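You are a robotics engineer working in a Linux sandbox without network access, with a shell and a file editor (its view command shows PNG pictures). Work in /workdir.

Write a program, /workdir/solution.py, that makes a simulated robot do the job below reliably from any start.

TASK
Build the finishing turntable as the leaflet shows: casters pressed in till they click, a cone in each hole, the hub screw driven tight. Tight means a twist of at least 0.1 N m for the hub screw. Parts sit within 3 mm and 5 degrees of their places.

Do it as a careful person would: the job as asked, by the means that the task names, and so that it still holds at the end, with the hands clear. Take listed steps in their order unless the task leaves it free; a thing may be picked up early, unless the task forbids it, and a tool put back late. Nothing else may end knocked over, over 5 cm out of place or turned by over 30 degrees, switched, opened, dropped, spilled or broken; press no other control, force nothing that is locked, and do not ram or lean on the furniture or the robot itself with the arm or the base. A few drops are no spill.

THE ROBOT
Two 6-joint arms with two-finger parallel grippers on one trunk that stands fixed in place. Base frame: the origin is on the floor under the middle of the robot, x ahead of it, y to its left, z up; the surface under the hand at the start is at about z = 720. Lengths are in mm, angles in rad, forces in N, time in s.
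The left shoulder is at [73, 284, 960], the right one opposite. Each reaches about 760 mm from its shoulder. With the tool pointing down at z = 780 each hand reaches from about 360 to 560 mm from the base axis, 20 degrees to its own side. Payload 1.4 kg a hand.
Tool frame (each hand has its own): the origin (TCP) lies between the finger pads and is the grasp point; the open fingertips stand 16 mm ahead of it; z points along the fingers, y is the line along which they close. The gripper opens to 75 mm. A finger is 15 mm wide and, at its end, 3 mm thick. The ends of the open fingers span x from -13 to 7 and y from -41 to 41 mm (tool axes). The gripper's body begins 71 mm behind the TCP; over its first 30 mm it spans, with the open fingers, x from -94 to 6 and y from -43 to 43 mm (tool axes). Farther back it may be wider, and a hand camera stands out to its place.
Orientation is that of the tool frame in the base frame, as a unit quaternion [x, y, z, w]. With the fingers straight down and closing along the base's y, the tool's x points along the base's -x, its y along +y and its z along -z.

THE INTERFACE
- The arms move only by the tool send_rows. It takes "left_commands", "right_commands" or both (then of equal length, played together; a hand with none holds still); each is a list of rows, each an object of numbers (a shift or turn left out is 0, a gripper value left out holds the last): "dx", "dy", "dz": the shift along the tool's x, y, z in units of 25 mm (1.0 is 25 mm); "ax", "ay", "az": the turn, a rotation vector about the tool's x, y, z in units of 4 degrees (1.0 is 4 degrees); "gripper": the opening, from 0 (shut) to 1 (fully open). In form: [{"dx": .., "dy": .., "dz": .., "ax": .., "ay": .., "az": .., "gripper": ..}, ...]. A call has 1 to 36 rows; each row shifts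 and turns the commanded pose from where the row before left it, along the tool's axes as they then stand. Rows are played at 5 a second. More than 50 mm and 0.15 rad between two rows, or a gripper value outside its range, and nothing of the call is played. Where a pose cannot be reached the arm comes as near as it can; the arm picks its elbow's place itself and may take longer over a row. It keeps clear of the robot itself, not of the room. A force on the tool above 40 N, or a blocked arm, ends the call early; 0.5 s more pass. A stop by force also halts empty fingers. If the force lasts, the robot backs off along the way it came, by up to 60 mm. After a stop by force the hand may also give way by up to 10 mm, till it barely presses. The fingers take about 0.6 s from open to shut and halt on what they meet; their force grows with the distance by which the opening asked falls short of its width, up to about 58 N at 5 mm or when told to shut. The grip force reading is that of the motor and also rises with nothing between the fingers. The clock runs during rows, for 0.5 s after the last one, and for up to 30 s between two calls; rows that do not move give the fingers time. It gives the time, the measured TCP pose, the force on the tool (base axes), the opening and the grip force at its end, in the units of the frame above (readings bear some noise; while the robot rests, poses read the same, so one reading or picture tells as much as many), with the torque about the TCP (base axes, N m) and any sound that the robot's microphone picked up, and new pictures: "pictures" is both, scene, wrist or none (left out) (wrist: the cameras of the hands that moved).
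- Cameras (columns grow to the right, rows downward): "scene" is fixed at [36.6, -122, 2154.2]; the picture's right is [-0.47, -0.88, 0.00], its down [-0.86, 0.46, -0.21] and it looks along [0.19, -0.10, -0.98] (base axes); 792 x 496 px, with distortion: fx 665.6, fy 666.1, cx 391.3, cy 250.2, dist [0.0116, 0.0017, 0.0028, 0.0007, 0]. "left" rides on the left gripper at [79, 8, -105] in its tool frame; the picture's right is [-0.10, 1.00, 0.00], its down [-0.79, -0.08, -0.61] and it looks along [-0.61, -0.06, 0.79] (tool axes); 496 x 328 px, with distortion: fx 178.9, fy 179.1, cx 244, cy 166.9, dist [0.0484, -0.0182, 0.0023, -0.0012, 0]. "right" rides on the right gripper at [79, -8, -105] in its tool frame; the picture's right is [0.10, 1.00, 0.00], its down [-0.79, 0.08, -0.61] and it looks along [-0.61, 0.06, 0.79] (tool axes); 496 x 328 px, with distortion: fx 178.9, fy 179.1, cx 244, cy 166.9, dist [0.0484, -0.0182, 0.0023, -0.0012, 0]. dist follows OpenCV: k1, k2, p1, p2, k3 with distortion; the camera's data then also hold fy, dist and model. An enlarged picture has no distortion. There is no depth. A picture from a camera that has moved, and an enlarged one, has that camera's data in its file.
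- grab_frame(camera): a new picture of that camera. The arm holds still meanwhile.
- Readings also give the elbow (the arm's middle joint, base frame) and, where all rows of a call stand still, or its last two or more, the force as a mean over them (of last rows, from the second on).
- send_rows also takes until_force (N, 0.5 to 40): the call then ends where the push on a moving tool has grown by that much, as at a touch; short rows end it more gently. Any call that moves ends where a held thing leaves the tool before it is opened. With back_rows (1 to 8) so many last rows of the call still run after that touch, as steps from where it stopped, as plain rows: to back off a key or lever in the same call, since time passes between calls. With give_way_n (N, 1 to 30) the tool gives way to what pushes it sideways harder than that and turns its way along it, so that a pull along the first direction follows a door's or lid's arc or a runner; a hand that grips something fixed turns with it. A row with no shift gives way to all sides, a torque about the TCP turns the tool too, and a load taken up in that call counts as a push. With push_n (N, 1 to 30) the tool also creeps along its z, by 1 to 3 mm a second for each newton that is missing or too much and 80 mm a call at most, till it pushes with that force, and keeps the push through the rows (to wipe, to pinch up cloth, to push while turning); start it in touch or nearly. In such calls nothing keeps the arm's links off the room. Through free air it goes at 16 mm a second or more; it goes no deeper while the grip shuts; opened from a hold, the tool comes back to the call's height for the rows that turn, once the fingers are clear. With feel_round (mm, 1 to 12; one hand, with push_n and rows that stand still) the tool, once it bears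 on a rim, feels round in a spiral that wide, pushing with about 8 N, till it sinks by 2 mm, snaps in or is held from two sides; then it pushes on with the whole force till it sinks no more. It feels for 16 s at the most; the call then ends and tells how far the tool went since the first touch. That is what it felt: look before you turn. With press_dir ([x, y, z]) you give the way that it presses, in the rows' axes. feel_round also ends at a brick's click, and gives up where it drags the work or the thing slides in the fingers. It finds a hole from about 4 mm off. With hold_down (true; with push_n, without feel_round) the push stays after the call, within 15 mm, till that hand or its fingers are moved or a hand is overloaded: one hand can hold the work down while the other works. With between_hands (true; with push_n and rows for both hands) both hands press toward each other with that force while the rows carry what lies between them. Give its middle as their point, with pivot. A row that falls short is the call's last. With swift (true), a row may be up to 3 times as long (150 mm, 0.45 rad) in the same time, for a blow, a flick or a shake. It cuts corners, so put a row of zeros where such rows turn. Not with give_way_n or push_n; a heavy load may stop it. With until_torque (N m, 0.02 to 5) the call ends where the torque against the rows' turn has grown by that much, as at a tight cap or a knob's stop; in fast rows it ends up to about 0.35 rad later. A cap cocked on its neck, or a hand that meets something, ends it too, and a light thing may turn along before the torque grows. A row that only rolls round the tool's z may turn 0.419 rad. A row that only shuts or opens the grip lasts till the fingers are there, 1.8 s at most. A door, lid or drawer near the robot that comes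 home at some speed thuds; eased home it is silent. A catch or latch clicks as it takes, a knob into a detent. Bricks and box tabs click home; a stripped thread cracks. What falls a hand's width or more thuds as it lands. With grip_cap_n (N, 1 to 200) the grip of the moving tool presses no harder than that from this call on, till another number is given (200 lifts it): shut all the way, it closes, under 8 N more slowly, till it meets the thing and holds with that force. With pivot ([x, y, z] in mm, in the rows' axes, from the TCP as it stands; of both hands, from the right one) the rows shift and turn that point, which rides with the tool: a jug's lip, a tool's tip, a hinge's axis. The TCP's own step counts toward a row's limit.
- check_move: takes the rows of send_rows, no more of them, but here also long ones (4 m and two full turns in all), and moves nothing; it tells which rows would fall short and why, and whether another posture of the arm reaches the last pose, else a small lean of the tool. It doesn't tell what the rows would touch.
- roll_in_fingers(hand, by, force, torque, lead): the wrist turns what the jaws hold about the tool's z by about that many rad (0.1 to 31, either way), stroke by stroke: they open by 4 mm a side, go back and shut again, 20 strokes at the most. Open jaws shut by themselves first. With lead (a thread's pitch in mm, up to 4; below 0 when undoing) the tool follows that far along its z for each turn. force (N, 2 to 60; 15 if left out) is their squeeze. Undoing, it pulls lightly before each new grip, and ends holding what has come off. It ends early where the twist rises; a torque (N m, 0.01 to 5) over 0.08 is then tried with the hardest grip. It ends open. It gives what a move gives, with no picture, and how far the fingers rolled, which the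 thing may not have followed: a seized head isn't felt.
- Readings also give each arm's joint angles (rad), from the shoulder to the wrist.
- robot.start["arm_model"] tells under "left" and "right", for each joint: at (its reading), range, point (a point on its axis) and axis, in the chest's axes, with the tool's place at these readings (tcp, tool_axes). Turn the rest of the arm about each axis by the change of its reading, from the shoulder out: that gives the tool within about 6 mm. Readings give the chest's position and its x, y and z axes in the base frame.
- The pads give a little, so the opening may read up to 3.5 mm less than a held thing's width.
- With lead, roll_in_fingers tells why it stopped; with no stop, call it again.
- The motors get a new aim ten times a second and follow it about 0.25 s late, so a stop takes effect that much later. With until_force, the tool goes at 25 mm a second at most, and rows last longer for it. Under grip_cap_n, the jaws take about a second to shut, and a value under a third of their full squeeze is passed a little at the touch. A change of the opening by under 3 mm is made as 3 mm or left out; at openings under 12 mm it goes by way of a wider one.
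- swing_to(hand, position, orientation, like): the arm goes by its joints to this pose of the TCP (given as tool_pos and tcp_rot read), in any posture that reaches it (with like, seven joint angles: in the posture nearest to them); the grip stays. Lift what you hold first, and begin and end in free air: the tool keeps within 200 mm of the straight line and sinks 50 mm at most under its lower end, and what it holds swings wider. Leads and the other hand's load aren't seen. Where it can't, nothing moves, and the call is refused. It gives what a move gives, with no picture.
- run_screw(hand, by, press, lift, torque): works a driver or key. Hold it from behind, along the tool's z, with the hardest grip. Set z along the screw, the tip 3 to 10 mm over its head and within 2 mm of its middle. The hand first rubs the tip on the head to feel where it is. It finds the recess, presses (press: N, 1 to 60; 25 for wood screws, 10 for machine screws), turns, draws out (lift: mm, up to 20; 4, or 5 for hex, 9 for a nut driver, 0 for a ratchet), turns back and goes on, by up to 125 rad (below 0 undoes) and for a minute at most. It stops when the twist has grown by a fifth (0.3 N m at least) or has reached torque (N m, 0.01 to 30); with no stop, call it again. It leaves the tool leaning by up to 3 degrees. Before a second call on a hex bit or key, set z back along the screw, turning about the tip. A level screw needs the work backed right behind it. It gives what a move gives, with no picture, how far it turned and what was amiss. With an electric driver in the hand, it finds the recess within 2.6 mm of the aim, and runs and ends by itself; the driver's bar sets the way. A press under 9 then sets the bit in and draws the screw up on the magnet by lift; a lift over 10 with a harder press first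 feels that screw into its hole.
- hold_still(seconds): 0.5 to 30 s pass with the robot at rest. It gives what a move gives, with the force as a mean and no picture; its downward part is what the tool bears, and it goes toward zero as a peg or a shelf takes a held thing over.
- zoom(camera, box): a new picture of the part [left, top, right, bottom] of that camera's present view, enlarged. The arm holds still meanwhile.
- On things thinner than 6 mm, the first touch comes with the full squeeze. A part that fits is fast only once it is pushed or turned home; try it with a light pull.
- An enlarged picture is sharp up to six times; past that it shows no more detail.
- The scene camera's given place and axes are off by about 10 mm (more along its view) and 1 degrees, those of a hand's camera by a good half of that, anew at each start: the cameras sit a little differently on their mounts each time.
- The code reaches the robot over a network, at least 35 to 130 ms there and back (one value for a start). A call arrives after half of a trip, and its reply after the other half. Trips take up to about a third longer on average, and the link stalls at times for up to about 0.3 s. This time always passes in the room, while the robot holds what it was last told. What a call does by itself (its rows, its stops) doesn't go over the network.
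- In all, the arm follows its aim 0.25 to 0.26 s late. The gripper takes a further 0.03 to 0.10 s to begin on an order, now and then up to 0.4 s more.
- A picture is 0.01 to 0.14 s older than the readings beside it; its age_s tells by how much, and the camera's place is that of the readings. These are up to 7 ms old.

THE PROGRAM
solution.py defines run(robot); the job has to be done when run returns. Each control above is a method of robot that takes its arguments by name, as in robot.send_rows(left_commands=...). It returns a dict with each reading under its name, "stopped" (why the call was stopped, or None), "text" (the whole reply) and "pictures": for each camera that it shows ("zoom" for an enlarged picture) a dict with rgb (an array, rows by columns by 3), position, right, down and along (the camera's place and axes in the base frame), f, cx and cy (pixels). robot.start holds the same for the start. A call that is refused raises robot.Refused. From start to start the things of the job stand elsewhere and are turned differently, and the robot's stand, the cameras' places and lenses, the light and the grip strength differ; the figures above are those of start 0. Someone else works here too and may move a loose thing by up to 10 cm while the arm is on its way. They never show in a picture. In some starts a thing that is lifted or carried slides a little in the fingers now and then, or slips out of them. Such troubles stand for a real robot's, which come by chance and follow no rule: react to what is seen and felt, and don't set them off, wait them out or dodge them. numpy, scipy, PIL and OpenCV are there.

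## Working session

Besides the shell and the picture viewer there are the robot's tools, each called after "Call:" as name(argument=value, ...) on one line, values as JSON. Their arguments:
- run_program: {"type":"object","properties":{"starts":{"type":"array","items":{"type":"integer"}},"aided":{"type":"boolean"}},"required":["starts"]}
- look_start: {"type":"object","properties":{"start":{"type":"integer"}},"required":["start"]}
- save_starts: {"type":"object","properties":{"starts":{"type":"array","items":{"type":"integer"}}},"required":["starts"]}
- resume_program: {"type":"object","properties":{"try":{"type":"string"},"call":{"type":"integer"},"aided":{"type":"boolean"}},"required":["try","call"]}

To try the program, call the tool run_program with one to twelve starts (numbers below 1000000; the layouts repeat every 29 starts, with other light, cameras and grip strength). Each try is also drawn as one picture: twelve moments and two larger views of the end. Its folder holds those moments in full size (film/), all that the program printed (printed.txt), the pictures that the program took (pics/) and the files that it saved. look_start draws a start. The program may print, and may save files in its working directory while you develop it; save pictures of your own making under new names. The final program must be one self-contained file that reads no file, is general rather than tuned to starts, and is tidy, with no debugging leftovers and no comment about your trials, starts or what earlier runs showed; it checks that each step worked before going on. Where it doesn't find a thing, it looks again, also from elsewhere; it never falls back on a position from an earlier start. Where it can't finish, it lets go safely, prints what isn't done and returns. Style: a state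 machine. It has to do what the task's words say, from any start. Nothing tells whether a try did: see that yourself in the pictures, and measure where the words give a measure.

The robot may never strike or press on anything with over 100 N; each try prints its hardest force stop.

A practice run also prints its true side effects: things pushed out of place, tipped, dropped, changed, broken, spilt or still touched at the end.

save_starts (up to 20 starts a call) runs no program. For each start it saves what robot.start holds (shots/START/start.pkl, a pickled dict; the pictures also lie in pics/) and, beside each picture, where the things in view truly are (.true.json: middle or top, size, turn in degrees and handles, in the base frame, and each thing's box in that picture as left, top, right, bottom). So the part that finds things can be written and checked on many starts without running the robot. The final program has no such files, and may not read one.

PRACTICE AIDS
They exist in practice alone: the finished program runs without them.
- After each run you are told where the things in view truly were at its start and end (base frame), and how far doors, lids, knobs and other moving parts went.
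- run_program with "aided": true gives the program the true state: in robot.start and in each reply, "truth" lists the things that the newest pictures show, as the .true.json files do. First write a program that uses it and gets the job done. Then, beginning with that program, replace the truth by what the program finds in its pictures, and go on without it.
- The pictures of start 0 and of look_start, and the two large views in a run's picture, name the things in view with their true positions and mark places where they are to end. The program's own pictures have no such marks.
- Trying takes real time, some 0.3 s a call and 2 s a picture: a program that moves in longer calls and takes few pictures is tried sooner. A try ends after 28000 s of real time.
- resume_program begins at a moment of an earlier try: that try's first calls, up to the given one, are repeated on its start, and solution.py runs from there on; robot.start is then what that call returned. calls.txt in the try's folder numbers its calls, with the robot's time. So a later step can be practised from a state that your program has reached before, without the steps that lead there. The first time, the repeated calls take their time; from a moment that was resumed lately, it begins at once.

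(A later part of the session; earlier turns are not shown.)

Call:
run_program(starts=[2001,2003,2005,2007,2009,2011,2013,2015,2017,2019,2021,2023])

```text
start 2001: the program ran to its end; ended at 2027 s after 1334 calls; force stops 0; side effects: none; picture: runs/041_start2001/film.png
truly, at the start (base frame, mm): turntable base middle [307.0, -278.0, 753.0], turned -97.0 degrees; bronze sleeve middle [296.0, -105.0, 743.0], turned -159.0 degrees; turntable platter middle [468.0, 76.0, 734.0], turned 76.0 degrees; hub washer middle [234.0, -39.0, 724.0], turned 177.0 degrees; painting cone middle [497.0, -128.0, 743.0], turned -64.0 degrees; painting cone middle [590.0, -493.0, 730.0], turned 121.0 degrees; painting cone middle [595.0, -528.0, 743.0], turned 140.0 degrees; painting cone middle [568.0, -197.0, 743.0], turned 105.0 degrees; painting cone middle [507.0, -596.0, 743.0], turned 40.0 degrees; painting cone middle [340.0, -625.0, 743.0], turned 41.0 degrees; ball caster middle [307.0, -571.0, 732.0], turned -16.0 degrees; ball caster middle [412.0, -153.0, 732.0], turned 96.0 degrees; ball caster middle [458.0, -255.0, 732.0], turned 107.0 degrees; ball caster middle [445.0, -327.0, 732.0], turned 103.0 degrees; ball caster middle [499.0, -281.0, 732.0], turned 5.0 degrees; ball caster middle [227.0, -523.0, 732.0], turned -143.0 degrees
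truly, at the end (base frame, mm): turntable base middle [306.0, -279.0, 753.0], turned -97.0 degrees; bronze sleeve middle [306.0, -279.0, 764.0], turned 163.0 degrees; turntable platter middle [306.0, -280.0, 769.0], turned 82.0 degrees; hub washer middle [306.0, -279.0, 788.0], turned -161.0 degrees; painting cone middle [296.0, -349.0, 782.0], turned -105.0 degrees; painting cone middle [240.0, -306.0, 782.0], turned -84.0 degrees; painting cone middle [251.0, -236.0, 782.0], turned -49.0 degrees; painting cone middle [361.0, -323.0, 782.0], turned 85.0 degrees; painting cone middle [371.0, -254.0, 782.0], turned 85.0 degrees; painting cone middle [315.0, -211.0, 782.0], turned 53.0 degrees; ball caster middle [255.0, -241.0, 743.0], turned 161.0 degrees; ball caster middle [298.0, -343.0, 743.0], turned 149.0 degrees; ball caster middle [247.0, -304.0, 743.0], turned -72.0 degrees; hub screw middle [306.0, -279.0, 786.0], turned -66.0 degrees; teal chest drawer middle [310.0, 406.0, 739.0], turned -92.0 degrees; yellow chest drawer middle [310.0, 324.0, 739.0], turned -90.0 degrees
INSERT: the caster didn't go into its seat
INSERT: the cone didn't go into its seat
INSERT: the cone didn't go into its seat
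INSERT: the cone didn't go into its seat
The turntable is built.

start 2003: the program ran to its end; ended at 2177 s after 1232 calls; force stops 0; side effects: none; picture: runs/041_start2003/film.png
truly, at the start (base frame, mm): turntable base middle [455.0, 69.0, 753.0], turned -91.0 degrees; bronze sleeve middle [337.0, 405.0, 729.0], turned -70.0 degrees; turntable platter middle [505.0, 361.0, 734.0], turned 43.0 degrees; hub washer middle [282.0, 163.0, 724.0], turned 170.0 degrees; painting cone middle [603.0, 4.0, 743.0], turned -29.0 degrees; painting cone middle [299.0, -59.0, 743.0], turned 72.0 degrees; painting cone middle [238.0, -130.0, 743.0], turned 19.0 degrees; painting cone middle [493.0, -52.0, 743.0], turned 25.0 degrees; painting cone middle [595.0, 166.0, 743.0], turned 93.0 degrees; painting cone middle [520.0, -292.0, 743.0], turned 166.0 degrees; ball caster middle [350.0, -354.0, 732.0], turned -135.0 degrees; ball caster middle [392.0, -78.0, 732.0], turned 44.0 degrees; ball caster middle [608.0, -196.0, 732.0], turned -18.0 degrees; ball caster middle [668.0, -162.0, 732.0], turned -30.0 degrees; ball caster middle [293.0, 85.0, 732.0], turned -100.0 degrees; ball caster middle [228.0, -42.0, 732.0], turned 110.0 degrees
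truly, at the end (base frame, mm): turntable base middle [454.0, 68.0, 753.0], turned -91.0 degrees; bronze sleeve middle [454.0, 68.0, 764.0], turned -126.0 degrees; turntable platter middle [454.0, 68.0, 769.0], turned -22.0 degrees; hub washer middle [454.0, 68.0, 788.0], turned 177.0 degrees; painting cone middle [464.0, -1.0, 782.0], turned -28.0 degrees; painting cone middle [399.0, 24.0, 782.0], turned 116.0 degrees; painting cone middle [389.0, 94.0, 782.0], turned 167.0 degrees; painting cone middle [444.0, 137.0, 782.0], turned 3.0 degrees; painting cone middle [519.0, 42.0, 782.0], turned 68.0 degrees; painting cone middle [509.0, 111.0, 782.0], turned -155.0 degrees; ball caster middle [510.0, 99.0, 743.0], turned -85.0 degrees; ball caster middle [509.0, 35.0, 743.0], turned 47.0 degrees; ball caster middle [398.0, 37.0, 743.0], turned -102.0 degrees; ball caster middle [453.0, 4.0, 743.0], turned -48.0 degrees; hub screw middle [454.0, 68.0, 790.0], turned -82.0 degrees; tusk wedge middle [292.0, 550.0, 728.0], turned -90.0 degrees
DRIVE: the right arm was stopped: stopped in row 6 (right hand): the arm was blocked; the commanded pose is now the measured one
DRIVE: the right arm was stopped: stopped in row 7 (right hand): the arm was blocked; the commanded pose is now the measured one
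DRIVE: the right arm was stopped: stopped in row 7 (right hand): the arm was blocked; the commanded pose is now the measured one
SEAT_BIT: the left arm was stopped: row 7 (row 7: joint 4 at its end (1 is at the shoulder); short by 13.0 mm and 0.017 rad)
DRIVE: the right arm was stopped: stopped in row 7 (right hand): the arm was blocked; the commanded pose is now the measured one
Not done: the hub screw isn't tight

start 2005: the program ran to its end; ended at 2149 s after 1259 calls; force stops 0; side effects: none; picture: runs/041_start2005/film.png
truly, at the start (base frame, mm): turntable base middle [539.0, -131.0, 753.0], turned 88.0 degrees; bronze sleeve middle [320.0, 202.0, 743.0], turned 74.0 degrees; turntable platter middle [566.0, 181.0, 734.0], turned 65.0 degrees; hub washer middle [302.0, -182.0, 724.0], turned -29.0 degrees; painting cone middle [450.0, -520.0, 743.0], turned -2.0 degrees; painting cone middle [440.0, -445.0, 743.0], turned -20.0 degrees; painting cone middle [658.0, -504.0, 743.0], turned 15.0 degrees; painting cone middle [304.0, -245.0, 743.0], turned -112.0 degrees; painting cone middle [489.0, -240.0, 740.0], turned 111.0 degrees; painting cone middle [598.0, -342.0, 740.0], turned 96.0 degrees; ball caster middle [411.0, -238.0, 732.0], turned -70.0 degrees; ball caster middle [418.0, -185.0, 732.0], turned -138.0 degrees; ball caster middle [544.0, -471.0, 732.0], turned -149.0 degrees; ball caster middle [327.0, -506.0, 732.0], turned -64.0 degrees; ball caster middle [342.0, -112.0, 732.0], turned -119.0 degrees; ball caster middle [293.0, -434.0, 732.0], turned -69.0 degrees
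truly, at the end (base frame, mm): turntable base middle [538.0, -131.0, 753.0], turned 88.0 degrees; bronze sleeve middle [538.0, -131.0, 764.0], turned 39.0 degrees; turntable platter middle [538.0, -131.0, 769.0], turned 34.0 degrees; hub washer middle [538.0, -131.0, 788.0], turned 9.0 degrees; painting cone middle [534.0, -61.0, 782.0], turned 55.0 degrees; painting cone middle [596.0, -92.0, 782.0], turned 26.0 degrees; painting cone middle [601.0, -162.0, 782.0], turned 47.0 degrees; painting cone middle [543.0, -201.0, 782.0], turned -72.0 degrees; painting cone middle [476.0, -99.0, 782.0], turned -44.0 degrees; painting cone middle [480.0, -170.0, 782.0], turned 17.0 degrees; ball caster middle [540.0, -67.0, 743.0], turned -60.0 degrees; ball caster middle [593.0, -165.0, 743.0], turned -148.0 degrees; ball caster middle [482.0, -161.0, 743.0], turned -99.0 degrees; ball caster middle [536.0, -195.0, 743.0], turned -9.0 degrees; ball caster middle [595.0, -101.0, 743.0], turned -136.0 degrees; ball caster middle [484.0, -97.0, 743.0], turned -91.0 degrees
INSERT: the cone didn't go into its seat
TAKE: the washer isn't under the hand
DRIVE: the right arm was stopped: stopped in row 6 (right hand): the arm was blocked; the commanded pose is now the measured one
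SEAT_BIT: the left arm was stopped: row 7 (row 7: joint 4 at its end (1 is at the shoulder); short by 6.0 mm and 0.0 rad)
DRIVE: the right arm was stopped: stopped in row 7 (right hand): the arm was blocked; the commanded pose is now the measured one
SEAT_BIT: the left arm was stopped: row 7 (row 7: joint 4 at its end (1 is at the shoulder); short by 7.0 mm and 0.0 rad)
DRIVE: the right arm was stopped: stopped in row 7 (right hand): the arm was blocked; the commanded pose is now the measured one
Not done: the hub screw isn't tight

start 2007: the program ran to its end; ended at 1795 s after 1023 calls; force stops 0; side effects: none; picture: runs/041_start2007/film.png
truly, at the start (base frame, mm): turntable base middle [446.0, -155.0, 753.0], turned 102.0 degrees; bronze sleeve middle [312.0, 243.0, 743.0], turned 141.0 degrees; turntable platter middle [525.0, 75.0, 734.0], turned -105.0 degrees; hub washer middle [338.0, 158.0, 724.0], turned -127.0 degrees; painting cone middle [610.0, -101.0, 743.0], turned -88.0 degrees; painting cone middle [268.0, -525.0, 743.0], turned -99.0 degrees; painting cone middle [398.0, -307.0, 743.0], turned 108.0 degrees; painting cone middle [476.0, -543.0, 743.0], turned -171.0 degrees; painting cone middle [407.0, -515.0, 730.0], turned -128.0 degrees; painting cone middle [343.0, -303.0, 753.0], turned -141.0 degrees; ball caster middle [314.0, -478.0, 732.0], turned -52.0 degrees; ball caster middle [298.0, -104.0, 732.0], turned -67.0 degrees; ball caster middle [533.0, -522.0, 732.0], turned -38.0 degrees; ball caster middle [374.0, 9.0, 732.0], turned 159.0 degrees; ball caster middle [242.0, -338.0, 732.0], turned -64.0 degrees; ball caster middle [241.0, -229.0, 732.0], turned -129.0 degrees
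truly, at the end (base frame, mm): turntable base middle [443.0, -155.0, 753.0], turned 101.0 degrees; bronze sleeve middle [443.0, -156.0, 764.0], turned 146.0 degrees; turntable platter middle [443.0, -156.0, 769.0], turned -149.0 degrees; hub washer middle [443.0, -155.0, 788.0], turned -135.0 degrees; painting cone middle [503.0, -119.0, 782.0], turned -94.0 degrees; painting cone middle [444.0, -226.0, 782.0], turned -135.0 degrees; painting cone middle [504.0, -189.0, 782.0], turned 161.0 degrees; painting cone middle [442.0, -86.0, 782.0], turned -144.0 degrees; painting cone middle [384.0, -192.0, 782.0], turned 128.0 degrees; painting cone middle [382.0, -122.0, 782.0], turned -112.0 degrees; ball caster middle [492.0, -113.0, 743.0], turned 6.0 degrees; ball caster middle [383.0, -134.0, 743.0], turned -78.0 degrees; ball caster middle [504.0, -176.0, 743.0], turned 7.0 degrees; ball caster middle [455.0, -218.0, 743.0], turned 125.0 degrees; ball caster middle [431.0, -93.0, 743.0], turned 56.0 degrees; ball caster middle [395.0, -197.0, 743.0], turned 170.0 degrees
TAKE: the fingers don't get round the sleeve
TAKE: the fingers don't get round the platter
INSERT: the platter didn't go into its seat
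SEAT_BIT: the left arm has no clear way
The turntable is built.

start 2009: the program ran to its end; ended at 2931 s after 1647 calls; force stops 0; side effects: none; picture: runs/041_start2009/film.png
truly, at the start (base frame, mm): turntable base middle [496.0, 137.0, 753.0], turned -1.0 degrees; bronze sleeve middle [324.0, 415.0, 743.0], turned 32.0 degrees; turntable platter middle [485.0, 367.0, 734.0], turned -4.0 degrees; hub washer middle [348.0, 325.0, 724.0], turned -4.0 degrees; painting cone middle [441.0, -301.0, 743.0], turned -121.0 degrees; painting cone middle [663.0, -256.0, 743.0], turned 113.0 degrees; painting cone middle [355.0, -24.0, 743.0], turned -162.0 degrees; painting cone middle [317.0, 168.0, 743.0], turned 2.0 degrees; painting cone middle [390.0, -227.0, 743.0], turned -93.0 degrees; painting cone middle [399.0, -151.0, 743.0], turned -135.0 degrees; ball caster middle [337.0, 32.0, 732.0], turned 178.0 degrees; ball caster middle [253.0, -278.0, 732.0], turned -125.0 degrees; ball caster middle [330.0, -281.0, 732.0], turned 98.0 degrees; ball caster middle [496.0, 1.0, 732.0], turned -53.0 degrees; ball caster middle [526.0, -336.0, 732.0], turned 83.0 degrees; ball caster middle [299.0, -44.0, 732.0], turned -158.0 degrees
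truly, at the end (base frame, mm): turntable base middle [496.0, 137.0, 753.0], turned -1.0 degrees; bronze sleeve middle [496.0, 137.0, 764.0], turned -38.0 degrees; turntable platter middle [495.0, 137.0, 769.0], turned -31.0 degrees; hub washer middle [496.0, 136.0, 788.0], turned -71.0 degrees; painting cone middle [434.0, 103.0, 782.0], turned -151.0 degrees; painting cone middle [436.0, 173.0, 782.0], turned 160.0 degrees; painting cone middle [556.0, 101.0, 782.0], turned -106.0 degrees; painting cone middle [496.0, 207.0, 782.0], turned 12.0 degrees; painting cone middle [556.0, 171.0, 782.0], turned -58.0 degrees; painting cone middle [494.0, 67.0, 782.0], turned -124.0 degrees; ball caster middle [560.0, 136.0, 743.0], turned -152.0 degrees; ball caster middle [527.0, 81.0, 743.0], turned 149.0 degrees; ball caster middle [465.0, 193.0, 743.0], turned -104.0 degrees; ball caster middle [432.0, 138.0, 743.0], turned 144.0 degrees; ball caster middle [529.0, 192.0, 743.0], turned -106.0 degrees; hub screw middle [496.0, 137.0, 789.0], turned 134.0 degrees
CARRY: the left arm was stopped: stopped in row 6 (left hand): the held thing left the tool; the commanded pose is now the measured one
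the caster has slipped out of the left hand
INSERT: the caster didn't go into its seat
INSERT: the cone didn't go into its seat
TAKE: the right arm doesn't reach far enough
TAKE: the fingers shut to 0.0 mm on the screw
DRIVE: the right arm was stopped: stopped in row 6 (right hand): the arm was blocked; the commanded pose is now the measured one
SEAT_BIT: the screw's head isn't to be seen
DRIVE: the right arm was stopped: stopped in row 7 (right hand): the arm was blocked; the commanded pose is now the measured one
DRIVE: the right arm was stopped: stopped in row 7 (right hand): the arm was blocked; the commanded pose is now the measured one
SEAT_BIT: the screw's head isn't to be seen
Not done: the hub screw isn't tight

start 2011: the program ran to its end; ended at 1977 s after 1184 calls; force stops 0; side effects: none; picture: runs/041_start2011/film.png
truly, at the start (base frame, mm): turntable base middle [497.0, -70.0, 753.0], turned -90.0 degrees; bronze sleeve middle [373.0, 255.0, 729.0], turned -20.0 degrees; turntable platter middle [528.0, 221.0, 734.0], turned 18.0 degrees; hub washer middle [356.0, 92.0, 742.0], turned 148.0 degrees; painting cone middle [613.0, 55.0, 743.0], turned 112.0 degrees; painting cone middle [512.0, -454.0, 743.0], turned 48.0 degrees; painting cone middle [626.0, -43.0, 743.0], turned -93.0 degrees; painting cone middle [434.0, -345.0, 743.0], turned 52.0 degrees; painting cone middle [428.0, -465.0, 743.0], turned -59.0 degrees; painting cone middle [374.0, -67.0, 743.0], turned 70.0 degrees; ball caster middle [288.0, -163.0, 732.0], turned -85.0 degrees; ball caster middle [664.0, -96.0, 732.0], turned 98.0 degrees; ball caster middle [326.0, -96.0, 732.0], turned -24.0 degrees; ball caster middle [353.0, -15.0, 732.0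], turned 76.0 degrees; ball caster middle [352.0, -177.0, 732.0], turned -26.0 degrees; ball caster middle [492.0, -191.0, 732.0], turned -133.0 degrees
truly, at the end (base frame, mm): turntable base middle [495.0, -72.0, 753.0], turned -90.0 degrees; bronze sleeve middle [495.0, -72.0, 764.0], turned -134.0 degrees; turntable platter middle [494.0, -72.0, 769.0], turned -19.0 degrees; hub washer middle [494.0, -73.0, 788.0], turned 115.0 degrees; painting cone middle [507.0, -141.0, 782.0], turned 121.0 degrees; painting cone middle [560.0, -95.0, 782.0], turned 90.0 degrees; painting cone middle [441.0, -118.0, 782.0], turned -71.0 degrees; painting cone middle [428.0, -49.0, 782.0], turned 80.0 degrees; painting cone middle [481.0, -4.0, 782.0], turned -13.0 degrees; painting cone middle [547.0, -27.0, 782.0], turned 86.0 degrees; ball caster middle [550.0, -40.0, 743.0], turned -124.0 degrees; ball caster middle [495.0, -8.0, 743.0], turned 121.0 degrees; ball caster middle [551.0, -104.0, 743.0], turned -40.0 degrees; ball caster middle [440.0, -105.0, 743.0], turned 63.0 degrees; ball caster middle [440.0, -41.0, 743.0], turned -11.0 degrees; ball caster middle [496.0, -136.0, 743.0], turned -146.0 degrees
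INSERT: the sleeve didn't go into its seat
TAKE: the fingers don't get round the cone
DRIVE: the right arm was stopped: stopped in row 4 (right hand): the arm was blocked; the commanded pose is now the measured one
SEAT_BIT: the left arm was stopped: row 10 (row 10: joint 4 at its end (1 is at the shoulder); short by 6.0 mm and 0.0 rad)
DRIVE: the right arm was stopped: stopped in row 7 (right hand): the arm was blocked; the commanded pose is now the measured one
SEAT_BIT: the left arm was stopped: row 11 (row 11: joint 4 at its end (1 is at the shoulder); short by 6.0 mm and 0.0 rad)
DRIVE: the right arm was stopped: stopped in row 7 (right hand): the arm was blocked; the commanded pose is now the measured one
Not done: the hub screw isn't tight

start 2013: the program ran to its end; ended at 1659 s after 959 calls; force stops 0; side effects: none; picture: runs/041_start2013/film.png
truly, at the start (base frame, mm): turntable base middle [444.0, -122.0, 753.0], turned -84.0 degrees; bronze sleeve middle [253.0, -100.0, 743.0], turned 24.0 degrees; turntable platter middle [508.0, 124.0, 734.0], turned -93.0 degrees; hub washer middle [306.0, 200.0, 724.0], turned 21.0 degrees; painting cone middle [381.0, -386.0, 730.0], turned -125.0 degrees; painting cone middle [604.0, -192.0, 743.0], turned 99.0 degrees; painting cone middle [300.0, -63.0, 743.0], turned -87.0 degrees; painting cone middle [281.0, -304.0, 753.0], turned -151.0 degrees; painting cone middle [508.0, -529.0, 743.0], turned -173.0 degrees; painting cone middle [381.0, -328.0, 743.0], turned -68.0 degrees; ball caster middle [359.0, 36.0, 732.0], turned 174.0 degrees; ball caster middle [266.0, -222.0, 732.0], turned -169.0 degrees; ball caster middle [681.0, -378.0, 732.0], turned -17.0 degrees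; ball caster middle [223.0, -280.0, 732.0], turned 22.0 degrees; ball caster middle [446.0, -485.0, 732.0], turned 133.0 degrees; ball caster middle [578.0, -390.0, 732.0], turned 6.0 degrees
truly, at the end (base frame, mm): turntable base middle [437.0, -122.0, 753.0], turned -84.0 degrees; bronze sleeve middle [437.0, -122.0, 764.0], turned -16.0 degrees; turntable platter middle [437.0, -122.0, 769.0], turned -115.0 degrees; hub washer middle [437.0, -122.0, 788.0], turned -11.0 degrees; painting cone middle [408.0, -186.0, 782.0], turned -179.0 degrees; painting cone middle [368.0, -128.0, 782.0], turned -144.0 degrees; painting cone middle [478.0, -179.0, 782.0], turned -117.0 degrees; painting cone middle [397.0, -65.0, 782.0], turned -84.0 degrees; painting cone middle [507.0, -115.0, 782.0], turned -135.0 degrees; painting cone middle [466.0, -58.0, 782.0], turned -29.0 degrees; ball caster middle [379.0, -96.0, 743.0], turned 15.0 degrees; ball caster middle [445.0, -185.0, 743.0], turned 153.0 degrees; ball caster middle [496.0, -147.0, 743.0], turned 89.0 degrees; ball caster middle [489.0, -84.0, 743.0], turned -149.0 degrees; hub screw middle [437.0, -122.0, 786.0], turned 6.0 degrees; yellow chest drawer middle [310.0, 424.0, 739.0], turned -90.0 degrees
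INSERT: the right arm was stopped: stopped in row 10 (right hand): the held thing left the tool; the commanded pose is now the measured one
the caster has slipped out of the right hand
The turntable is built.

start 2015: the program ran to its end; ended at 1703 s after 1050 calls; force stops 0; side effects: none; picture: runs/041_start2015/film.png
truly, at the start (base frame, mm): turntable base middle [447.0, 30.0, 753.0], turned -90.0 degrees; bronze sleeve middle [513.0, 211.0, 743.0], turned -127.0 degrees; turntable platter middle [446.0, 354.0, 734.0], turned 95.0 degrees; hub washer middle [323.0, 44.0, 724.0], turned -68.0 degrees; painting cone middle [462.0, 187.0, 743.0], turned -107.0 degrees; painting cone middle [387.0, -143.0, 743.0], turned 21.0 degrees; painting cone middle [593.0, -23.0, 743.0], turned 74.0 degrees; painting cone middle [367.0, -340.0, 743.0], turned 162.0 degrees; painting cone middle [571.0, -261.0, 743.0], turned 155.0 degrees; painting cone middle [382.0, -88.0, 743.0], turned -25.0 degrees; ball caster middle [242.0, -220.0, 731.0], turned -66.0 degrees; ball caster middle [682.0, -217.0, 732.0], turned 118.0 degrees; ball caster middle [317.0, -324.0, 732.0], turned -64.0 degrees; ball caster middle [272.0, 13.0, 732.0], turned 168.0 degrees; ball caster middle [402.0, -241.0, 732.0], turned 99.0 degrees; ball caster middle [296.0, -74.0, 732.0], turned -173.0 degrees
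truly, at the end (base frame, mm): turntable base middle [442.0, 29.0, 753.0], turned -96.0 degrees; bronze sleeve middle [442.0, 30.0, 764.0], turned -146.0 degrees; turntable platter middle [442.0, 30.0, 769.0], turned 43.0 degrees; hub washer middle [442.0, 29.0, 788.0], turned 59.0 degrees; painting cone middle [509.0, 9.0, 782.0], turned -111.0 degrees; painting cone middle [391.0, -18.0, 782.0], turned 36.0 degrees; painting cone middle [375.0, 50.0, 782.0], turned 90.0 degrees; painting cone middle [426.0, 98.0, 782.0], turned -138.0 degrees; painting cone middle [493.0, 78.0, 782.0], turned -175.0 degrees; painting cone middle [458.0, -38.0, 782.0], turned -14.0 degrees; ball caster middle [384.0, 3.0, 743.0], turned 79.0 degrees; ball caster middle [449.0, 93.0, 743.0], turned 46.0 degrees; ball caster middle [436.0, -34.0, 743.0], turned 93.0 degrees; ball caster middle [501.0, 56.0, 743.0], turned 140.0 degrees; ball caster middle [494.0, -8.0, 743.0], turned -149.0 degrees; hub screw middle [442.0, 29.0, 786.0], turned 107.0 degrees
INSERT: the caster didn't go into its seat
The turntable is built.

start 2017: the program ran to its end; ended at 3229 s after 1789 calls; force stops 0; side effects: none; picture: runs/041_start2017/film.png
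truly, at the start (base frame, mm): turntable base middle [458.0, 105.0, 753.0], turned -84.0 degrees; bronze sleeve middle [231.0, 298.0, 743.0], turned -113.0 degrees; turntable platter middle [497.0, 365.0, 734.0], turned -128.0 degrees; hub washer middle [320.0, 140.0, 724.0], turned -137.0 degrees; painting cone middle [285.0, -209.0, 753.0], turned 26.0 degrees; painting cone middle [245.0, -133.0, 743.0], turned -5.0 degrees; painting cone middle [398.0, -102.0, 730.0], turned 115.0 degrees; painting cone middle [275.0, -279.0, 743.0], turned -158.0 degrees; painting cone middle [468.0, -327.0, 743.0], turned 29.0 degrees; painting cone middle [557.0, -218.0, 743.0], turned -75.0 degrees; ball caster middle [560.0, -323.0, 732.0], turned 151.0 degrees; ball caster middle [283.0, 3.0, 732.0], turned 44.0 degrees; ball caster middle [292.0, -342.0, 732.0], turned 172.0 degrees; ball caster middle [617.0, -242.0, 732.0], turned 109.0 degrees; ball caster middle [374.0, -53.0, 732.0], turned 90.0 degrees; ball caster middle [425.0, -43.0, 732.0], turned -70.0 degrees
truly, at the end (base frame, mm): turntable base middle [455.0, 103.0, 753.0], turned -83.0 degrees; turntable platter middle [455.0, 103.0, 769.0], turned -157.0 degrees; hub washer middle [455.0, 103.0, 788.0], turned -62.0 degrees; painting cone middle [463.0, 172.0, 782.0], turned 66.0 degrees; painting cone middle [398.0, 145.0, 782.0], turned -73.0 degrees; painting cone middle [390.0, 75.0, 782.0], turned 112.0 degrees; painting cone middle [447.0, 33.0, 782.0], turned -121.0 degrees; painting cone middle [519.0, 130.0, 782.0], turned 89.0 degrees; painting cone middle [510.0, 61.0, 782.0], turned -30.0 degrees; ball caster middle [404.0, 65.0, 743.0], turned -160.0 degrees; ball caster middle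 [463.0, 40.0, 743.0], turned 9.0 degrees; ball caster middle [448.0, 167.0, 743.0], turned -74.0 degrees; ball caster middle [506.0, 141.0, 743.0], turned 69.0 degrees; ball caster middle [514.0, 78.0, 743.0], turned -58.0 degrees; hub screw middle [455.0, 103.0, 789.0], turned 37.0 degrees; tusk wedge middle [292.0, 550.0, 728.0], turned -90.0 degrees
INSERT: the caster didn't go into its seat
DRIVE: the right arm was stopped: stopped in row 7 (right hand): the arm was blocked; the commanded pose is now the measured one
DRIVE: the right arm was stopped: stopped in row 7 (right hand): the arm was blocked; the commanded pose is now the measured one
DRIVE: the right arm was stopped: stopped in row 7 (right hand): the arm was blocked; the commanded pose is now the measured one
SEAT_BIT: the screw's head isn't to be seen
SEAT_BIT: the bit didn't go into the recess
Not done: the hub screw isn't tight

start 2019: the program ran to its end; ended at 2278 s after 1302 calls; force stops 0; side effects: none; picture: runs/041_start2019/film.png
truly, at the start (base frame, mm): turntable base middle [507.0, -53.0, 753.0], turned -92.0 degrees; bronze sleeve middle [395.0, 201.0, 729.0], turned 84.0 degrees; turntable platter middle [535.0, 187.0, 734.0], turned -109.0 degrees; hub washer middle [287.0, 117.0, 724.0], turned 121.0 degrees; painting cone middle [328.0, 7.0, 743.0], turned 135.0 degrees; painting cone middle [291.0, -81.0, 743.0], turned 93.0 degrees; painting cone middle [427.0, -189.0, 743.0], turned 95.0 degrees; painting cone middle [310.0, -160.0, 743.0], turned -22.0 degrees; painting cone middle [560.0, -194.0, 743.0], turned -148.0 degrees; painting cone middle [638.0, -164.0, 743.0], turned -57.0 degrees; ball caster middle [282.0, -219.0, 732.0],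 turned 82.0 degrees; ball caster middle [683.0, -348.0, 732.0], turned 84.0 degrees; ball caster middle [523.0, -425.0, 732.0], turned -23.0 degrees; ball caster middle [456.0, -465.0, 732.0], turned -70.0 degrees; ball caster middle [366.0, -93.0, 732.0], turned -126.0 degrees; ball caster middle [368.0, -434.0, 732.0], turned -33.0 degrees
truly, at the end (base frame, mm): turntable base middle [505.0, -52.0, 753.0], turned -92.0 degrees; bronze sleeve middle [505.0, -52.0, 764.0], turned -169.0 degrees; turntable platter middle [505.0, -52.0, 769.0], turned -145.0 degrees; hub washer middle [505.0, -52.0, 788.0], turned 3.0 degrees; painting cone middle [448.0, -93.0, 782.0], turned 110.0 degrees; painting cone middle [569.0, -81.0, 782.0], turned 60.0 degrees; painting cone middle [441.0, -23.0, 782.0], turned 114.0 degrees; painting cone middle [562.0, -12.0, 782.0], turned -39.0 degrees; painting cone middle [511.0, -122.0, 782.0], turned 173.0 degrees; painting cone middle [499.0, 18.0, 782.0], turned 8.0 degrees; hub screw middle [505.0, -52.0, 790.0], turned -107.0 degrees; tusk wedge middle [342.0, 400.0, 728.0], turned -90.0 degrees; yellow chest drawer middle [360.0, 474.0, 739.0], turned -90.0 degrees; tusk wedge middle [404.0, 400.0, 728.0], turned -86.0 degrees; tusk wedge middle [466.0, 400.0, 728.0], turned 88.0 degrees; teal chest drawer middle [360.0, 556.0, 739.0], turned -92.0 degrees
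DRIVE: the right arm was stopped: stopped in row 6 (right hand): the arm was blocked; the commanded pose is now the measured one
DRIVE: the right arm was stopped: stopped in row 7 (right hand): the arm was blocked; the commanded pose is now the measured one
DRIVE: the right arm was stopped: stopped in row 7 (right hand): the arm was blocked; the commanded pose is now the measured one
SEAT_BIT: the screw's head isn't to be seen
SEAT_BIT: the screw's head isn't to be seen
Not done: the hub screw isn't tight

start 2021: the program ran to its end; ended at 2678 s after 1480 calls; force stops 0; side effects: none; picture: runs/041_start2021/film.png
truly, at the start (base frame, mm): turntable base middle [532.0, 23.0, 753.0], turned 95.0 degrees; bronze sleeve middle [284.0, 195.0, 761.0], turned 126.0 degrees; turntable platter middle [501.0, 267.0, 734.0], turned -53.0 degrees; hub washer middle [333.0, 86.0, 724.0], turned 128.0 degrees; painting cone middle [343.0, -329.0, 743.0], turned 92.0 degrees; painting cone middle [238.0, -188.0, 743.0], turned 77.0 degrees; painting cone middle [334.0, -48.0, 743.0], turned 157.0 degrees; painting cone middle [243.0, -99.0, 743.0], turned 112.0 degrees; painting cone middle [385.0, -277.0, 743.0], turned -163.0 degrees; ball caster middle [274.0, 35.0, 732.0], turned -84.0 degrees; ball caster middle [264.0, -28.0, 732.0], turned 36.0 degrees; ball caster middle [450.0, -418.0, 732.0], turned 12.0 degrees; ball caster middle [408.0, -127.0, 732.0], turned 115.0 degrees; ball caster middle [384.0, 8.0, 732.0], turned -38.0 degrees; ball caster middle [611.0, -268.0, 732.0], turned 22.0 degrees; hub screw middle [402.0, -47.0, 724.0], turned -109.0 degrees
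truly, at the end (base frame, mm): turntable base middle [530.0, 23.0, 753.0], turned 95.0 degrees; bronze sleeve middle [529.0, 24.0, 764.0], turned 146.0 degrees; turntable platter middle [529.0, 24.0, 769.0], turned -90.0 degrees; hub washer middle [529.0, 24.0, 788.0], turned 133.0 degrees; painting cone middle [529.0, 93.0, 782.0], turned 133.0 degrees; painting cone middle [468.0, 58.0, 782.0], turned 2.0 degrees; painting cone middle [589.0, 59.0, 782.0], turned -173.0 degrees; painting cone middle [469.0, -12.0, 782.0], turned -93.0 degrees; painting cone middle [530.0, -46.0, 782.0], turned -167.0 degrees; painting cone middle [590.0, -11.0, 782.0], turned -145.0 degrees; ball caster middle [524.0, 87.0, 743.0], turned -23.0 degrees; hub screw middle [530.0, 23.0, 790.0], turned -82.0 degrees; tusk wedge middle [292.0, 500.0, 728.0], turned -90.0 degrees; tusk wedge middle [354.0, 500.0, 728.0], turned -86.0 degrees; tusk wedge middle [416.0, 500.0, 728.0], turned 88.0 degrees; yellow chest drawer middle [310.0, 574.0, 739.0], turned -90.0 degrees
TAKE: the fingers shut to 0.0 mm on the caster
INSERT: the caster didn't go into its seat
TAKE: the caster isn't under the hand
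CARRY: the left arm was stopped: stopped in row 7 (left hand): the held thing left the tool; the commanded pose is now the measured one
the platter has slipped out of the left hand
DRIVE: the right arm was stopped: stopped in row 6 (right hand): the arm was blocked; the commanded pose is now the measured one
DRIVE: the right arm was stopped: stopped in row 6 (right hand): the arm was blocked; the commanded pose is now the measured one
DRIVE: the right arm was stopped: stopped in row 7 (right hand): the arm was blocked; the commanded pose is now the measured one
SEAT_BIT: the left arm was stopped: row 11 (row 11: joint 4 at its end (1 is at the shoulder); short by 11.0 mm and 0.035 rad)
SEAT_BIT: the bit didn't go into the recess
Not done: the hub screw isn't tight

start 2023: the program ran to its end; ended at 2595 s after 1427 calls; force stops 0; side effects: none; picture: runs/041_start2023/film.png
truly, at the start (base frame, mm): turntable base middle [476.0, 87.0, 753.0], turned -90.0 degrees; bronze sleeve middle [408.0, 219.0, 743.0], turned -39.0 degrees; turntable platter middle [452.0, 391.0, 734.0], turned 6.0 degrees; hub washer middle [266.0, 225.0, 742.0], turned 8.0 degrees; painting cone middle [327.0, 100.0, 743.0], turned -114.0 degrees; painting cone middle [280.0, -300.0, 743.0], turned 55.0 degrees; painting cone middle [392.0, -326.0, 743.0], turned -106.0 degrees; painting cone middle [545.0, -42.0, 743.0], turned 38.0 degrees; painting cone middle [605.0, -290.0, 743.0], turned 168.0 degrees; painting cone middle [275.0, 28.0, 743.0], turned -168.0 degrees; ball caster middle [257.0, -32.0, 732.0], turned 113.0 degrees; ball caster middle [411.0, -47.0, 732.0], turned -164.0 degrees; ball caster middle [675.0, -178.0, 732.0], turned -71.0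 degrees; ball caster middle [612.0, 7.0, 732.0], turned 101.0 degrees; ball caster middle [278.0, 79.0, 732.0], turned 82.0 degrees; ball caster middle [375.0, -175.0, 732.0], turned 179.0 degrees
truly, at the end (base frame, mm): turntable base middle [475.0, 86.0, 753.0], turned -89.0 degrees; bronze sleeve middle [474.0, 86.0, 764.0], turned -59.0 degrees; turntable platter middle [475.0, 86.0, 769.0], turned -76.0 degrees; hub washer middle [475.0, 87.0, 788.0], turned 84.0 degrees; painting cone middle [424.0, 37.0, 782.0], turned -130.0 degrees; painting cone middle [492.0, 18.0, 782.0], turned -19.0 degrees; painting cone middle [458.0, 154.0, 782.0], turned -56.0 degrees; painting cone middle [525.0, 135.0, 782.0], turned 72.0 degrees; painting cone middle [542.0, 67.0, 782.0], turned -156.0 degrees; painting cone middle [407.0, 105.0, 782.0], turned -24.0 degrees; ball caster middle [420.0, 54.0, 743.0], turned 146.0 degrees; ball caster middle [530.0, 55.0, 743.0], turned -131.0 degrees; ball caster middle [419.0, 118.0, 743.0], turned 121.0 degrees; ball caster middle [475.0, 22.0, 743.0], turned 44.0 degrees; ball caster middle [474.0, 150.0, 743.0], turned -170.0 degrees; hub screw middle [475.0, 86.0, 788.0], turned -18.0 degrees
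INSERT: the caster didn't go into its seat
INSERT: the caster didn't go into its seat
DRIVE: the right arm was stopped: stopped in row 4 (right hand): the arm was blocked; the commanded pose is now the measured one
SEAT_BIT: the screw's head isn't to be seen
DRIVE: the right arm was stopped: stopped in row 7 (right hand): the arm was blocked; the commanded pose is now the measured one
SEAT_BIT: the screw's head isn't to be seen
DRIVE: the right arm was stopped: stopped in row 7 (right hand): the arm was blocked; the commanded pose is now the measured one
Not done: the hub screw isn't tight
```

```bash
cd /workdir; ls runs/041_start2003 | head; grep -n -B6 -A3 -i "blocked" runs/041_start2003/calls.txt | cut -c1-220 | head -50; grep -n -B4 -A1 -i "blocked" runs/041_start2011/calls.txt | cut -c1-200 | head -24; sed -n 1,202p src/g_arm.py
```

```text
calls.txt
film
film.png
pics
printed.txt
solution.py
# ---------------------------------------------------------------- moving an arm

class Trouble(Exception):
    """A step didn't work out; the text says what was seen or felt."""


class NoWay(Trouble):
    """A move wasn't begun, as there is no way for it."""


def read_pose(reply, hand):
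    T = placed(np.eye(4), reply[f"{hand}_tool_pos"])
    T[:3, :3] = Rotation.from_quat(reply[f"{hand}_tcp_rot"]).as_matrix()
    return T


def row_between(A, B):
    """The row that takes the commanded pose from A to B."""
    step = step_between(np.eye(4), inverse(A) @ B)
    return dict(zip(("ax", "ay", "az", "dx", "dy", "dz"), np.r_[np.degrees(step[:3]) / 4, step[3:] / 25].tolist()))


def eased(span):
    """Fractions of a move that starts and ends gently; span is its length in full-speed rows."""
    count = int(np.ceil(max(1.5 * span, 2.2 * np.sqrt(span), 1)))
    return (1 - np.cos(np.pi * np.arange(1, count + 1) / count)) / 2


def straight(A, B, pace=40.0):
    """Poses, one to a row, on the straight way from A to B."""
    step = step_between(A, B)
    return np.array([nudged(A, part * step) for part in eased(max(length(step[3:]) / pace, length(step[:3]) / 0.12))])


class Arm:
    """One arm. Friction leaves each joint short of its order by a lag, and a force on the tool bends
    the soft joints; the orders make up for both."""

    LEAST_LAG = np.array([0.008, 0.0055, 0.008, 0.011, 0.013, 0.0125])
    LAG_BY_TORQUE = np.array([0, 0.0018, 0.0012, 0.0045, 0.010, 0])
    DROOP = np.array([0, 0.00055, 0.0002, 0, 0, 0])
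    STIFFNESS = np.array([100.0, 100.0, 115.0, 13.0, 13.0, 13.0])
    FULL_OPENING = 75.0
    LIFT, STEERING = 1, [1, 3, 4]

    def __init__(self, robot, hand, calibration):
        self.robot, self.hand, self.side, self.calibration = robot, hand, SIDES[hand], calibration
        self.lens = robot.start["pictures"][hand]
        self.held, self.sounds = None, []
        self.read(robot.start)
        self.order, self.anchored = self.q, False

    def read(self, reply):
        self.reply = reply
        self.q = np.delete(reply[f"{self.hand}_joint angles"], 2)
        self.opening, self.twist = reply[f"{self.hand}_grip_width"], reply[f"{self.hand}_ft_torque"][2]
        self.sounds += [reply["heard"]] if reply.get("heard") else []

    def jacobian(self, q, point):
        """How a point (tool axes) turns and shifts with each joint, one joint to a row."""
        points, axes, tool = joint_frames(self.side, q)
        return np.concatenate([axes, np.cross(axes, carry(tool, np.array([point], float)) - points)], -1)

    def torques(self, q, force, point):
        """Joint torques (N m) that exert a force (base axes) at a point (tool axes)."""
        return 1e-3 * self.jacobian(q, point)[..., 3:] @ force

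    def bearing(self, q):
        """Joint torques that bear the held thing."""
        return self.torques(q, [0, 0, self.held.shape.weight], self.held.middle) if self.held else np.zeros(6)

    def strain(self, q):
        """How far the orders must lie from the joints to hold them still, and by how much friction makes them lag."""
        weight, bearing = gravity_torques(*joint_frames(self.side, q)), self.bearing(q)
        return bearing / self.STIFFNESS - self.DROOP * weight, self.LEAST_LAG + self.LAG_BY_TORQUE * abs(weight - bearing)

    def sag(self, q):
        return -self.calibration.values[self.hand][6:12] * self.bearing(q)

    def play(self, q):
        return np.tanh((self.order - q - self.strain(q)[0]) / 0.004)

    def tool(self, q, play=0.0):
        return self.calibration.tool(self.hand, q + self.sag(q), play)

    @property
    def pose(self):
        return self.tool(self.q, self.play(self.q))

    def joints(self, T):
        q = self.calibration.joints(self.hand, T)
        return q - self.sag(q)

    def swing(self, q):
        T = forward(self.side, q)
        self.read(self.robot.swing_to(hand=self.hand, position=place(T).tolist(), like=np.insert(q, 2, 0).tolist(),
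                                      orientation=Rotation.from_matrix(T[:3, :3]).as_quat().tolist()))
        self.order, self.anchored = q, True

    def reorder(self, order):
        """Give a nearby order outright. Rows only shift the last command, which strays from the orders
        after a stop and when the arm is nearly straight."""
        try:
            self.swing(np.clip(order, JOINT_LOW, JOINT_HIGH))
        except self.robot.Refused:
            self.anchored = True
            self.send([order] * 2, anchoring=False)

    def anchor(self):
        if not self.anchored:
            self.reorder(self.order)

    def rows(self, orders):
        rows, last = [], self.order
        for order in orders:
            step = step_between(forward(self.side, last), forward(self.side, order))
            count = int(max(length(step[3:]) / 47, length(step[:3]) / 0.143)) + 1
            poses = forward(self.side, np.linspace(last, order, count + 1))
            rows += [row_between(A, B) for A, B in zip(poses, poses[1:])]
            last = order
        return rows

    def send(self, orders, opening=None, anchoring=True):
        """Play joint orders, one to a row. A stop that isn't by force or by a loss may pass where
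        the arm has all but arrived; a laden arm's orders lie well above it."""
        orders = np.clip(orders, JOINT_LOW, JOINT_HIGH)
        rows = self.rows(orders)
        if opening is not None:
            rows[0]["gripper"] = float(np.clip(opening / self.FULL_OPENING, 0, 1))
        for first in range(0, len(rows), 36):
            self.read(self.robot.send_rows(**{f"{self.hand}_commands": rows[first:first + 36]}))
            reasons = [value for key, value in self.reply.items() if value and (key == "stopped" or "out of reach" in key)]
            if reasons:
                self.order, self.anchored = self.q + self.strain(self.q)[0], False
                short = place(forward(self.side, orders[-1])) - place(forward(self.side, self.q))
                if length(short[:2]) > 30 or not -30 < short[2] < 80 or any(words in reasons[0] for words in ("force", "left the tool")):
                    raise Trouble(f"the {self.hand} arm was stopped: {reasons[0]}")
                return self.anchor() if anchoring else None
        self.order = orders[-1]

    def orders_along(self, path):
        """Orders that take the joints truly along a path of joint angles."""
        slack, first = self.calibration.slack(self.hand), self.strain(self.q)[0]
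        held, order, orders = self.q - slack * self.play(self.q), self.order - first, []
        for q, strain, lag in zip(path, *self.strain(np.array(path))):
            moving, sense = abs(q - held) > 0.0006, np.sign(q - held)
            if not orders:
                orders.append(np.where(moving, held + 0.8 * (lag + slack) * sense, order) + first)
            order, held = np.where(moving, q + (lag + slack) * sense, order), np.where(moving, q, held)
            orders.append(order + strain)
        return orders

    def follow(self, path, opening=None, still=2):
        self.anchor()
        orders = self.orders_along(path)
        self.send(orders + orders[-1:] * still, opening)

    def move(self, T, pace=40.0, opening=None, still=2):
        poses = straight(self.pose, T, pace)
        path = self.joints(poses).clip(JOINT_LOW, JOINT_HIGH)
        if length(place(self.tool(path)) - place(poses)).max() > 5:
            raise NoWay(f"the {self.hand} arm doesn't reach far enough")
        self.follow(path, opening, still)

    def rest(self, rows=1, opening=None):
        self.anchor()
        self.send([self.order] * rows, opening)

    def relax(self):
        """Take the strain out of the joints where they stand."""
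        self.reorder(self.q + self.strain(self.q)[0])

    def creep(self, step, rows=1, share=1.0):
        """Move some joints by a small step, allowing for a share of their lag, or for as much as they are
        already taut. The other joints are eased, so that friction holds them."""
        self.anchor()
        strain, lag = self.strain(self.q)
        gap, sense = self.order - self.q - strain, np.sign(step)
        taut = sense * (gap * sense).clip(share * lag, 2.2 * lag) + self.calibration.slack(self.hand) * (sense - self.play(self.q))
        start = self.q + strain + np.where(sense == 0, gap.clip(-0.5 * lag, 0.5 * lag), taut)
        self.send(start + np.outer(np.r_[np.linspace(0, 1, rows + 1)[rows < 2:], 1, 1], step))

    def steer(self, target, point, tolerances, rounds=5):
        """Bring a point of the tool to a target by the shoulder's lift and two joints of the wrist,
        till the share of each is within its tolerance (mm)."""
        for _ in range(rounds):
            J, step = self.jacobian(self.q, point)[self.STEERING, 3:], np.zeros(6)
            needed = np.linalg.solve(J @ J.T + 100 * np.eye(3), J @ (target - place(self.pose @ shift(*point))))
            step[self.STEERING] = np.where(abs(needed) * length(J) > tolerances, needed.clip(-0.04, 0.04), 0)
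            if not step.any():
                break
            self.creep(step, share=0.7)

    def sinking(self, point):
        """The way that a point of the tool goes for each mm that the shoulder alone sinks it, and the shoulder's turn for that."""
        way = self.jacobian(self.q, point)[self.LIFT, 3:]
        return way / -way[2], 1 / -way[2]

    def sink(self, point, depth, beyond=0.0, rows=4):
        """Lower a point of the tool by the shoulder alone, which keeps truly to its arc, and turn it that much (rad) beyond."""
        self.creep(np.eye(6)[self.LIFT] * (self.sinking(point)[1] * depth + beyond), rows)
```

```bash
cd /workdir && tail -5 runs/041_start2003/calls.txt | cut -c1-200; cat dev/rec.py | head -50; cat > t200.py <<'E'
import pickle,glob,sys,numpy as np,importlib.util
s=importlib.util.spec_from_file_location('s','solution.py'); m=importlib.util.module_from_spec(s); s.loader.exec_module(m)
def load(p):
    out=[]
    with open(p,'rb') as f:
        while True:
            try: out.append(pickle.load(f))
            except Exception: return out
L=load('runs/040_start92/log.pkl'); print(len(L)); e=L[-20]; print([type(x) for x in e]); print(str(e)[:900])
E
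python t200.py; cat t48.py; grep -n "DRIVE" runs/037_start*/out.txt | head -20
```

```text
1228 2167.8 s send_rows
1229 2168.6 s swing_to
1230 2169.9 s send_rows
1231 2172.7 s send_rows
1232 2177.1 s send_rows
# ---- development harness
import pickle as _pk, sys as _sys, time as _time, traceback as _tb
np.set_printoptions(precision=2, suppress=True, linewidth=200)
class Recorder:
    def __init__(s, robot):
        s._r = robot; s.Refused = robot.Refused; s.start = robot.start; s.n = 0; s.t = 0.0; s.truth = robot.start.get('truth')
        s._f = open('log.pkl', 'wb'); _pk.dump(('start', {}, robot.start), s._f)
    def __getattr__(s, name):
        fn = getattr(s._r, name)
        def call(**k):
            try: r = fn(**k)
            except s.Refused as e:
                _pk.dump((name, k, str(e)), s._f); s._f.flush(); print('REFUSED', name, e); raise
            s.n += 1; s.t = r.get('time_s', s.t); s.last = r
            if 'truth' in r and r['truth']: s.truth = r['truth']
            d = dict(r)
            if 'pictures' in d: d['pictures'] = {c: dict(p, rgb=cv2.imencode('.png', p['rgb'])[1]) for c, p in r['pictures'].items()}
            _pk.dump((name, k, d), s._f); s._f.flush()
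            return r
        return call
def extra(reply):
    keys=('time_s','left_','right_','chest','truth')
    return ' | '.join(l for l in reply['text'].split('\n') if not l.startswith(keys))
def keep(tag, view, **more):
    with open('views.pkl','ab') as f:
        _pk.dump((tag, dict(rgb=cv2.imencode('.png', view.rgb)[1], f=view.focal, cx=view.centre[0], cy=view.centre[1]), view.hand, view.q, view.play, view.opening, view.pose, view.tool, more), f)
def run(robot):
    _sys.stdout=open('out.txt','w',buffering=1)
    robot=Recorder(robot)
    try: go(robot)
    except Exception: _tb.print_exc(file=_sys.stdout)
1861
[<class 'str'>, <class 'dict'>, <class 'dict'>]
('send_rows', {'left_commands': [{'ax': -0.08442106989188387, 'ay': -0.26650208403031295, 'az': -0.048662291039408674, 'dx': -0.2993801177187379, 'dy': -0.3843733752845264, 'dz': -0.7534536459156834}, {'ax': -0.004602139236793098, 'ay': 0.0709980777809928, 'az': 0.020837044019406076, 'dx': -0.08954545211953245, 'dy': -0.2542211030510771, 'dz': -0.19285891005469694}, {'ax': 0.1234414361566511, 'ay': -0.4877954901361892, 'az': -0.021077270912792025, 'dx': -0.4765863511066527, 'dy': -0.7199734580813765, 'dz': -0.4248062349695192}, {'ax': 0.00732077783709958, 'ay': 0.00845046504578025, 'az': -0.031993907120488975, 'dx': -0.395984215558492, 'dy': -0.9975359042418654, 'dz': -0.6999105278494517}, {'ax': 0.006068739118954657, 'ay': 0.009706809041434193, 'az': -0.0379253378414706, 'dx': -0.4712656211341118, 'dy': -1.1705949524338803, 'dz': -0.8274274951011421}, {'ax': 0.002346703258508551, 'ay': 
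from t35 import *
run,a,b,h=sys.argv[1],int(sys.argv[2]),int(sys.argv[3]),sys.argv[4]
for n,c in calls(run):
    if a<=n<=b and c[0]!='zoom':
        r=c[2]; print(n,c[0][:4],len(c[1].get(h+'_commands',[])),np.array(r[h+'_tool_pos']),'F',np.array(r[h+'_contact_force']),'tq',r[h+'_ft_torque'],np.round(np.delete(r[h+'_joint angles'],2),3).tolist())
runs/037_start1016/out.txt:546:#953 1452s cpu147 FETCH_DRIVER  0
runs/037_start1016/out.txt:561:#986 1532s cpu150 DRIVE  0
runs/037_start1016/out.txt:562:#1008 1563s cpu150 RETURN_DRIVER  0
runs/037_start1019/out.txt:524:#921 1421s cpu144 FETCH_DRIVER  0
runs/037_start1019/out.txt:557:#1011 1598s cpu152 DRIVE  0
runs/037_start1019/out.txt:559:#1034 1631s cpu152 RETURN_DRIVER  0
runs/037_start1020/out.txt:474:#826 1386s cpu182 FETCH_DRIVER  0
runs/037_start1020/out.txt:489:#863 1474s cpu186 DRIVE  0
runs/037_start1020/out.txt:490:#886 1506s cpu187 RETURN_DRIVER  0
runs/037_start1029/out.txt:493:#855 1410s cpu166 FETCH_DRIVER  0
runs/037_start1029/out.txt:508:#891 1499s cpu170 DRIVE  0
runs/037_start1029/out.txt:510:#909 1525s cpu170 RETURN_DRIVER  0
runs/037_start1031/out.txt:523:#888 1493s cpu179 FETCH_DRIVER  0
runs/037_start1031/out.txt:560:#987 1695s cpu190 DRIVE  0
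runs/037_start1031/out.txt:562:#1011 1728s cpu190 RETURN_DRIVER  0
runs/037_start1032/out.txt:532:#862 1330s cpu156 FETCH_DRIVER  0
runs/037_start1032/out.txt:547:#896 1389s cpu159 DRIVE  0
runs/037_start1032/out.txt:548:#917 1418s cpu159 RETURN_DRIVER  0
runs/037_start1033/out.txt:447:#786 1261s cpu147 FETCH_DRIVER  0
runs/037_start1033/out.txt:462:#823 1326s cpu150 DRIVE  0
```

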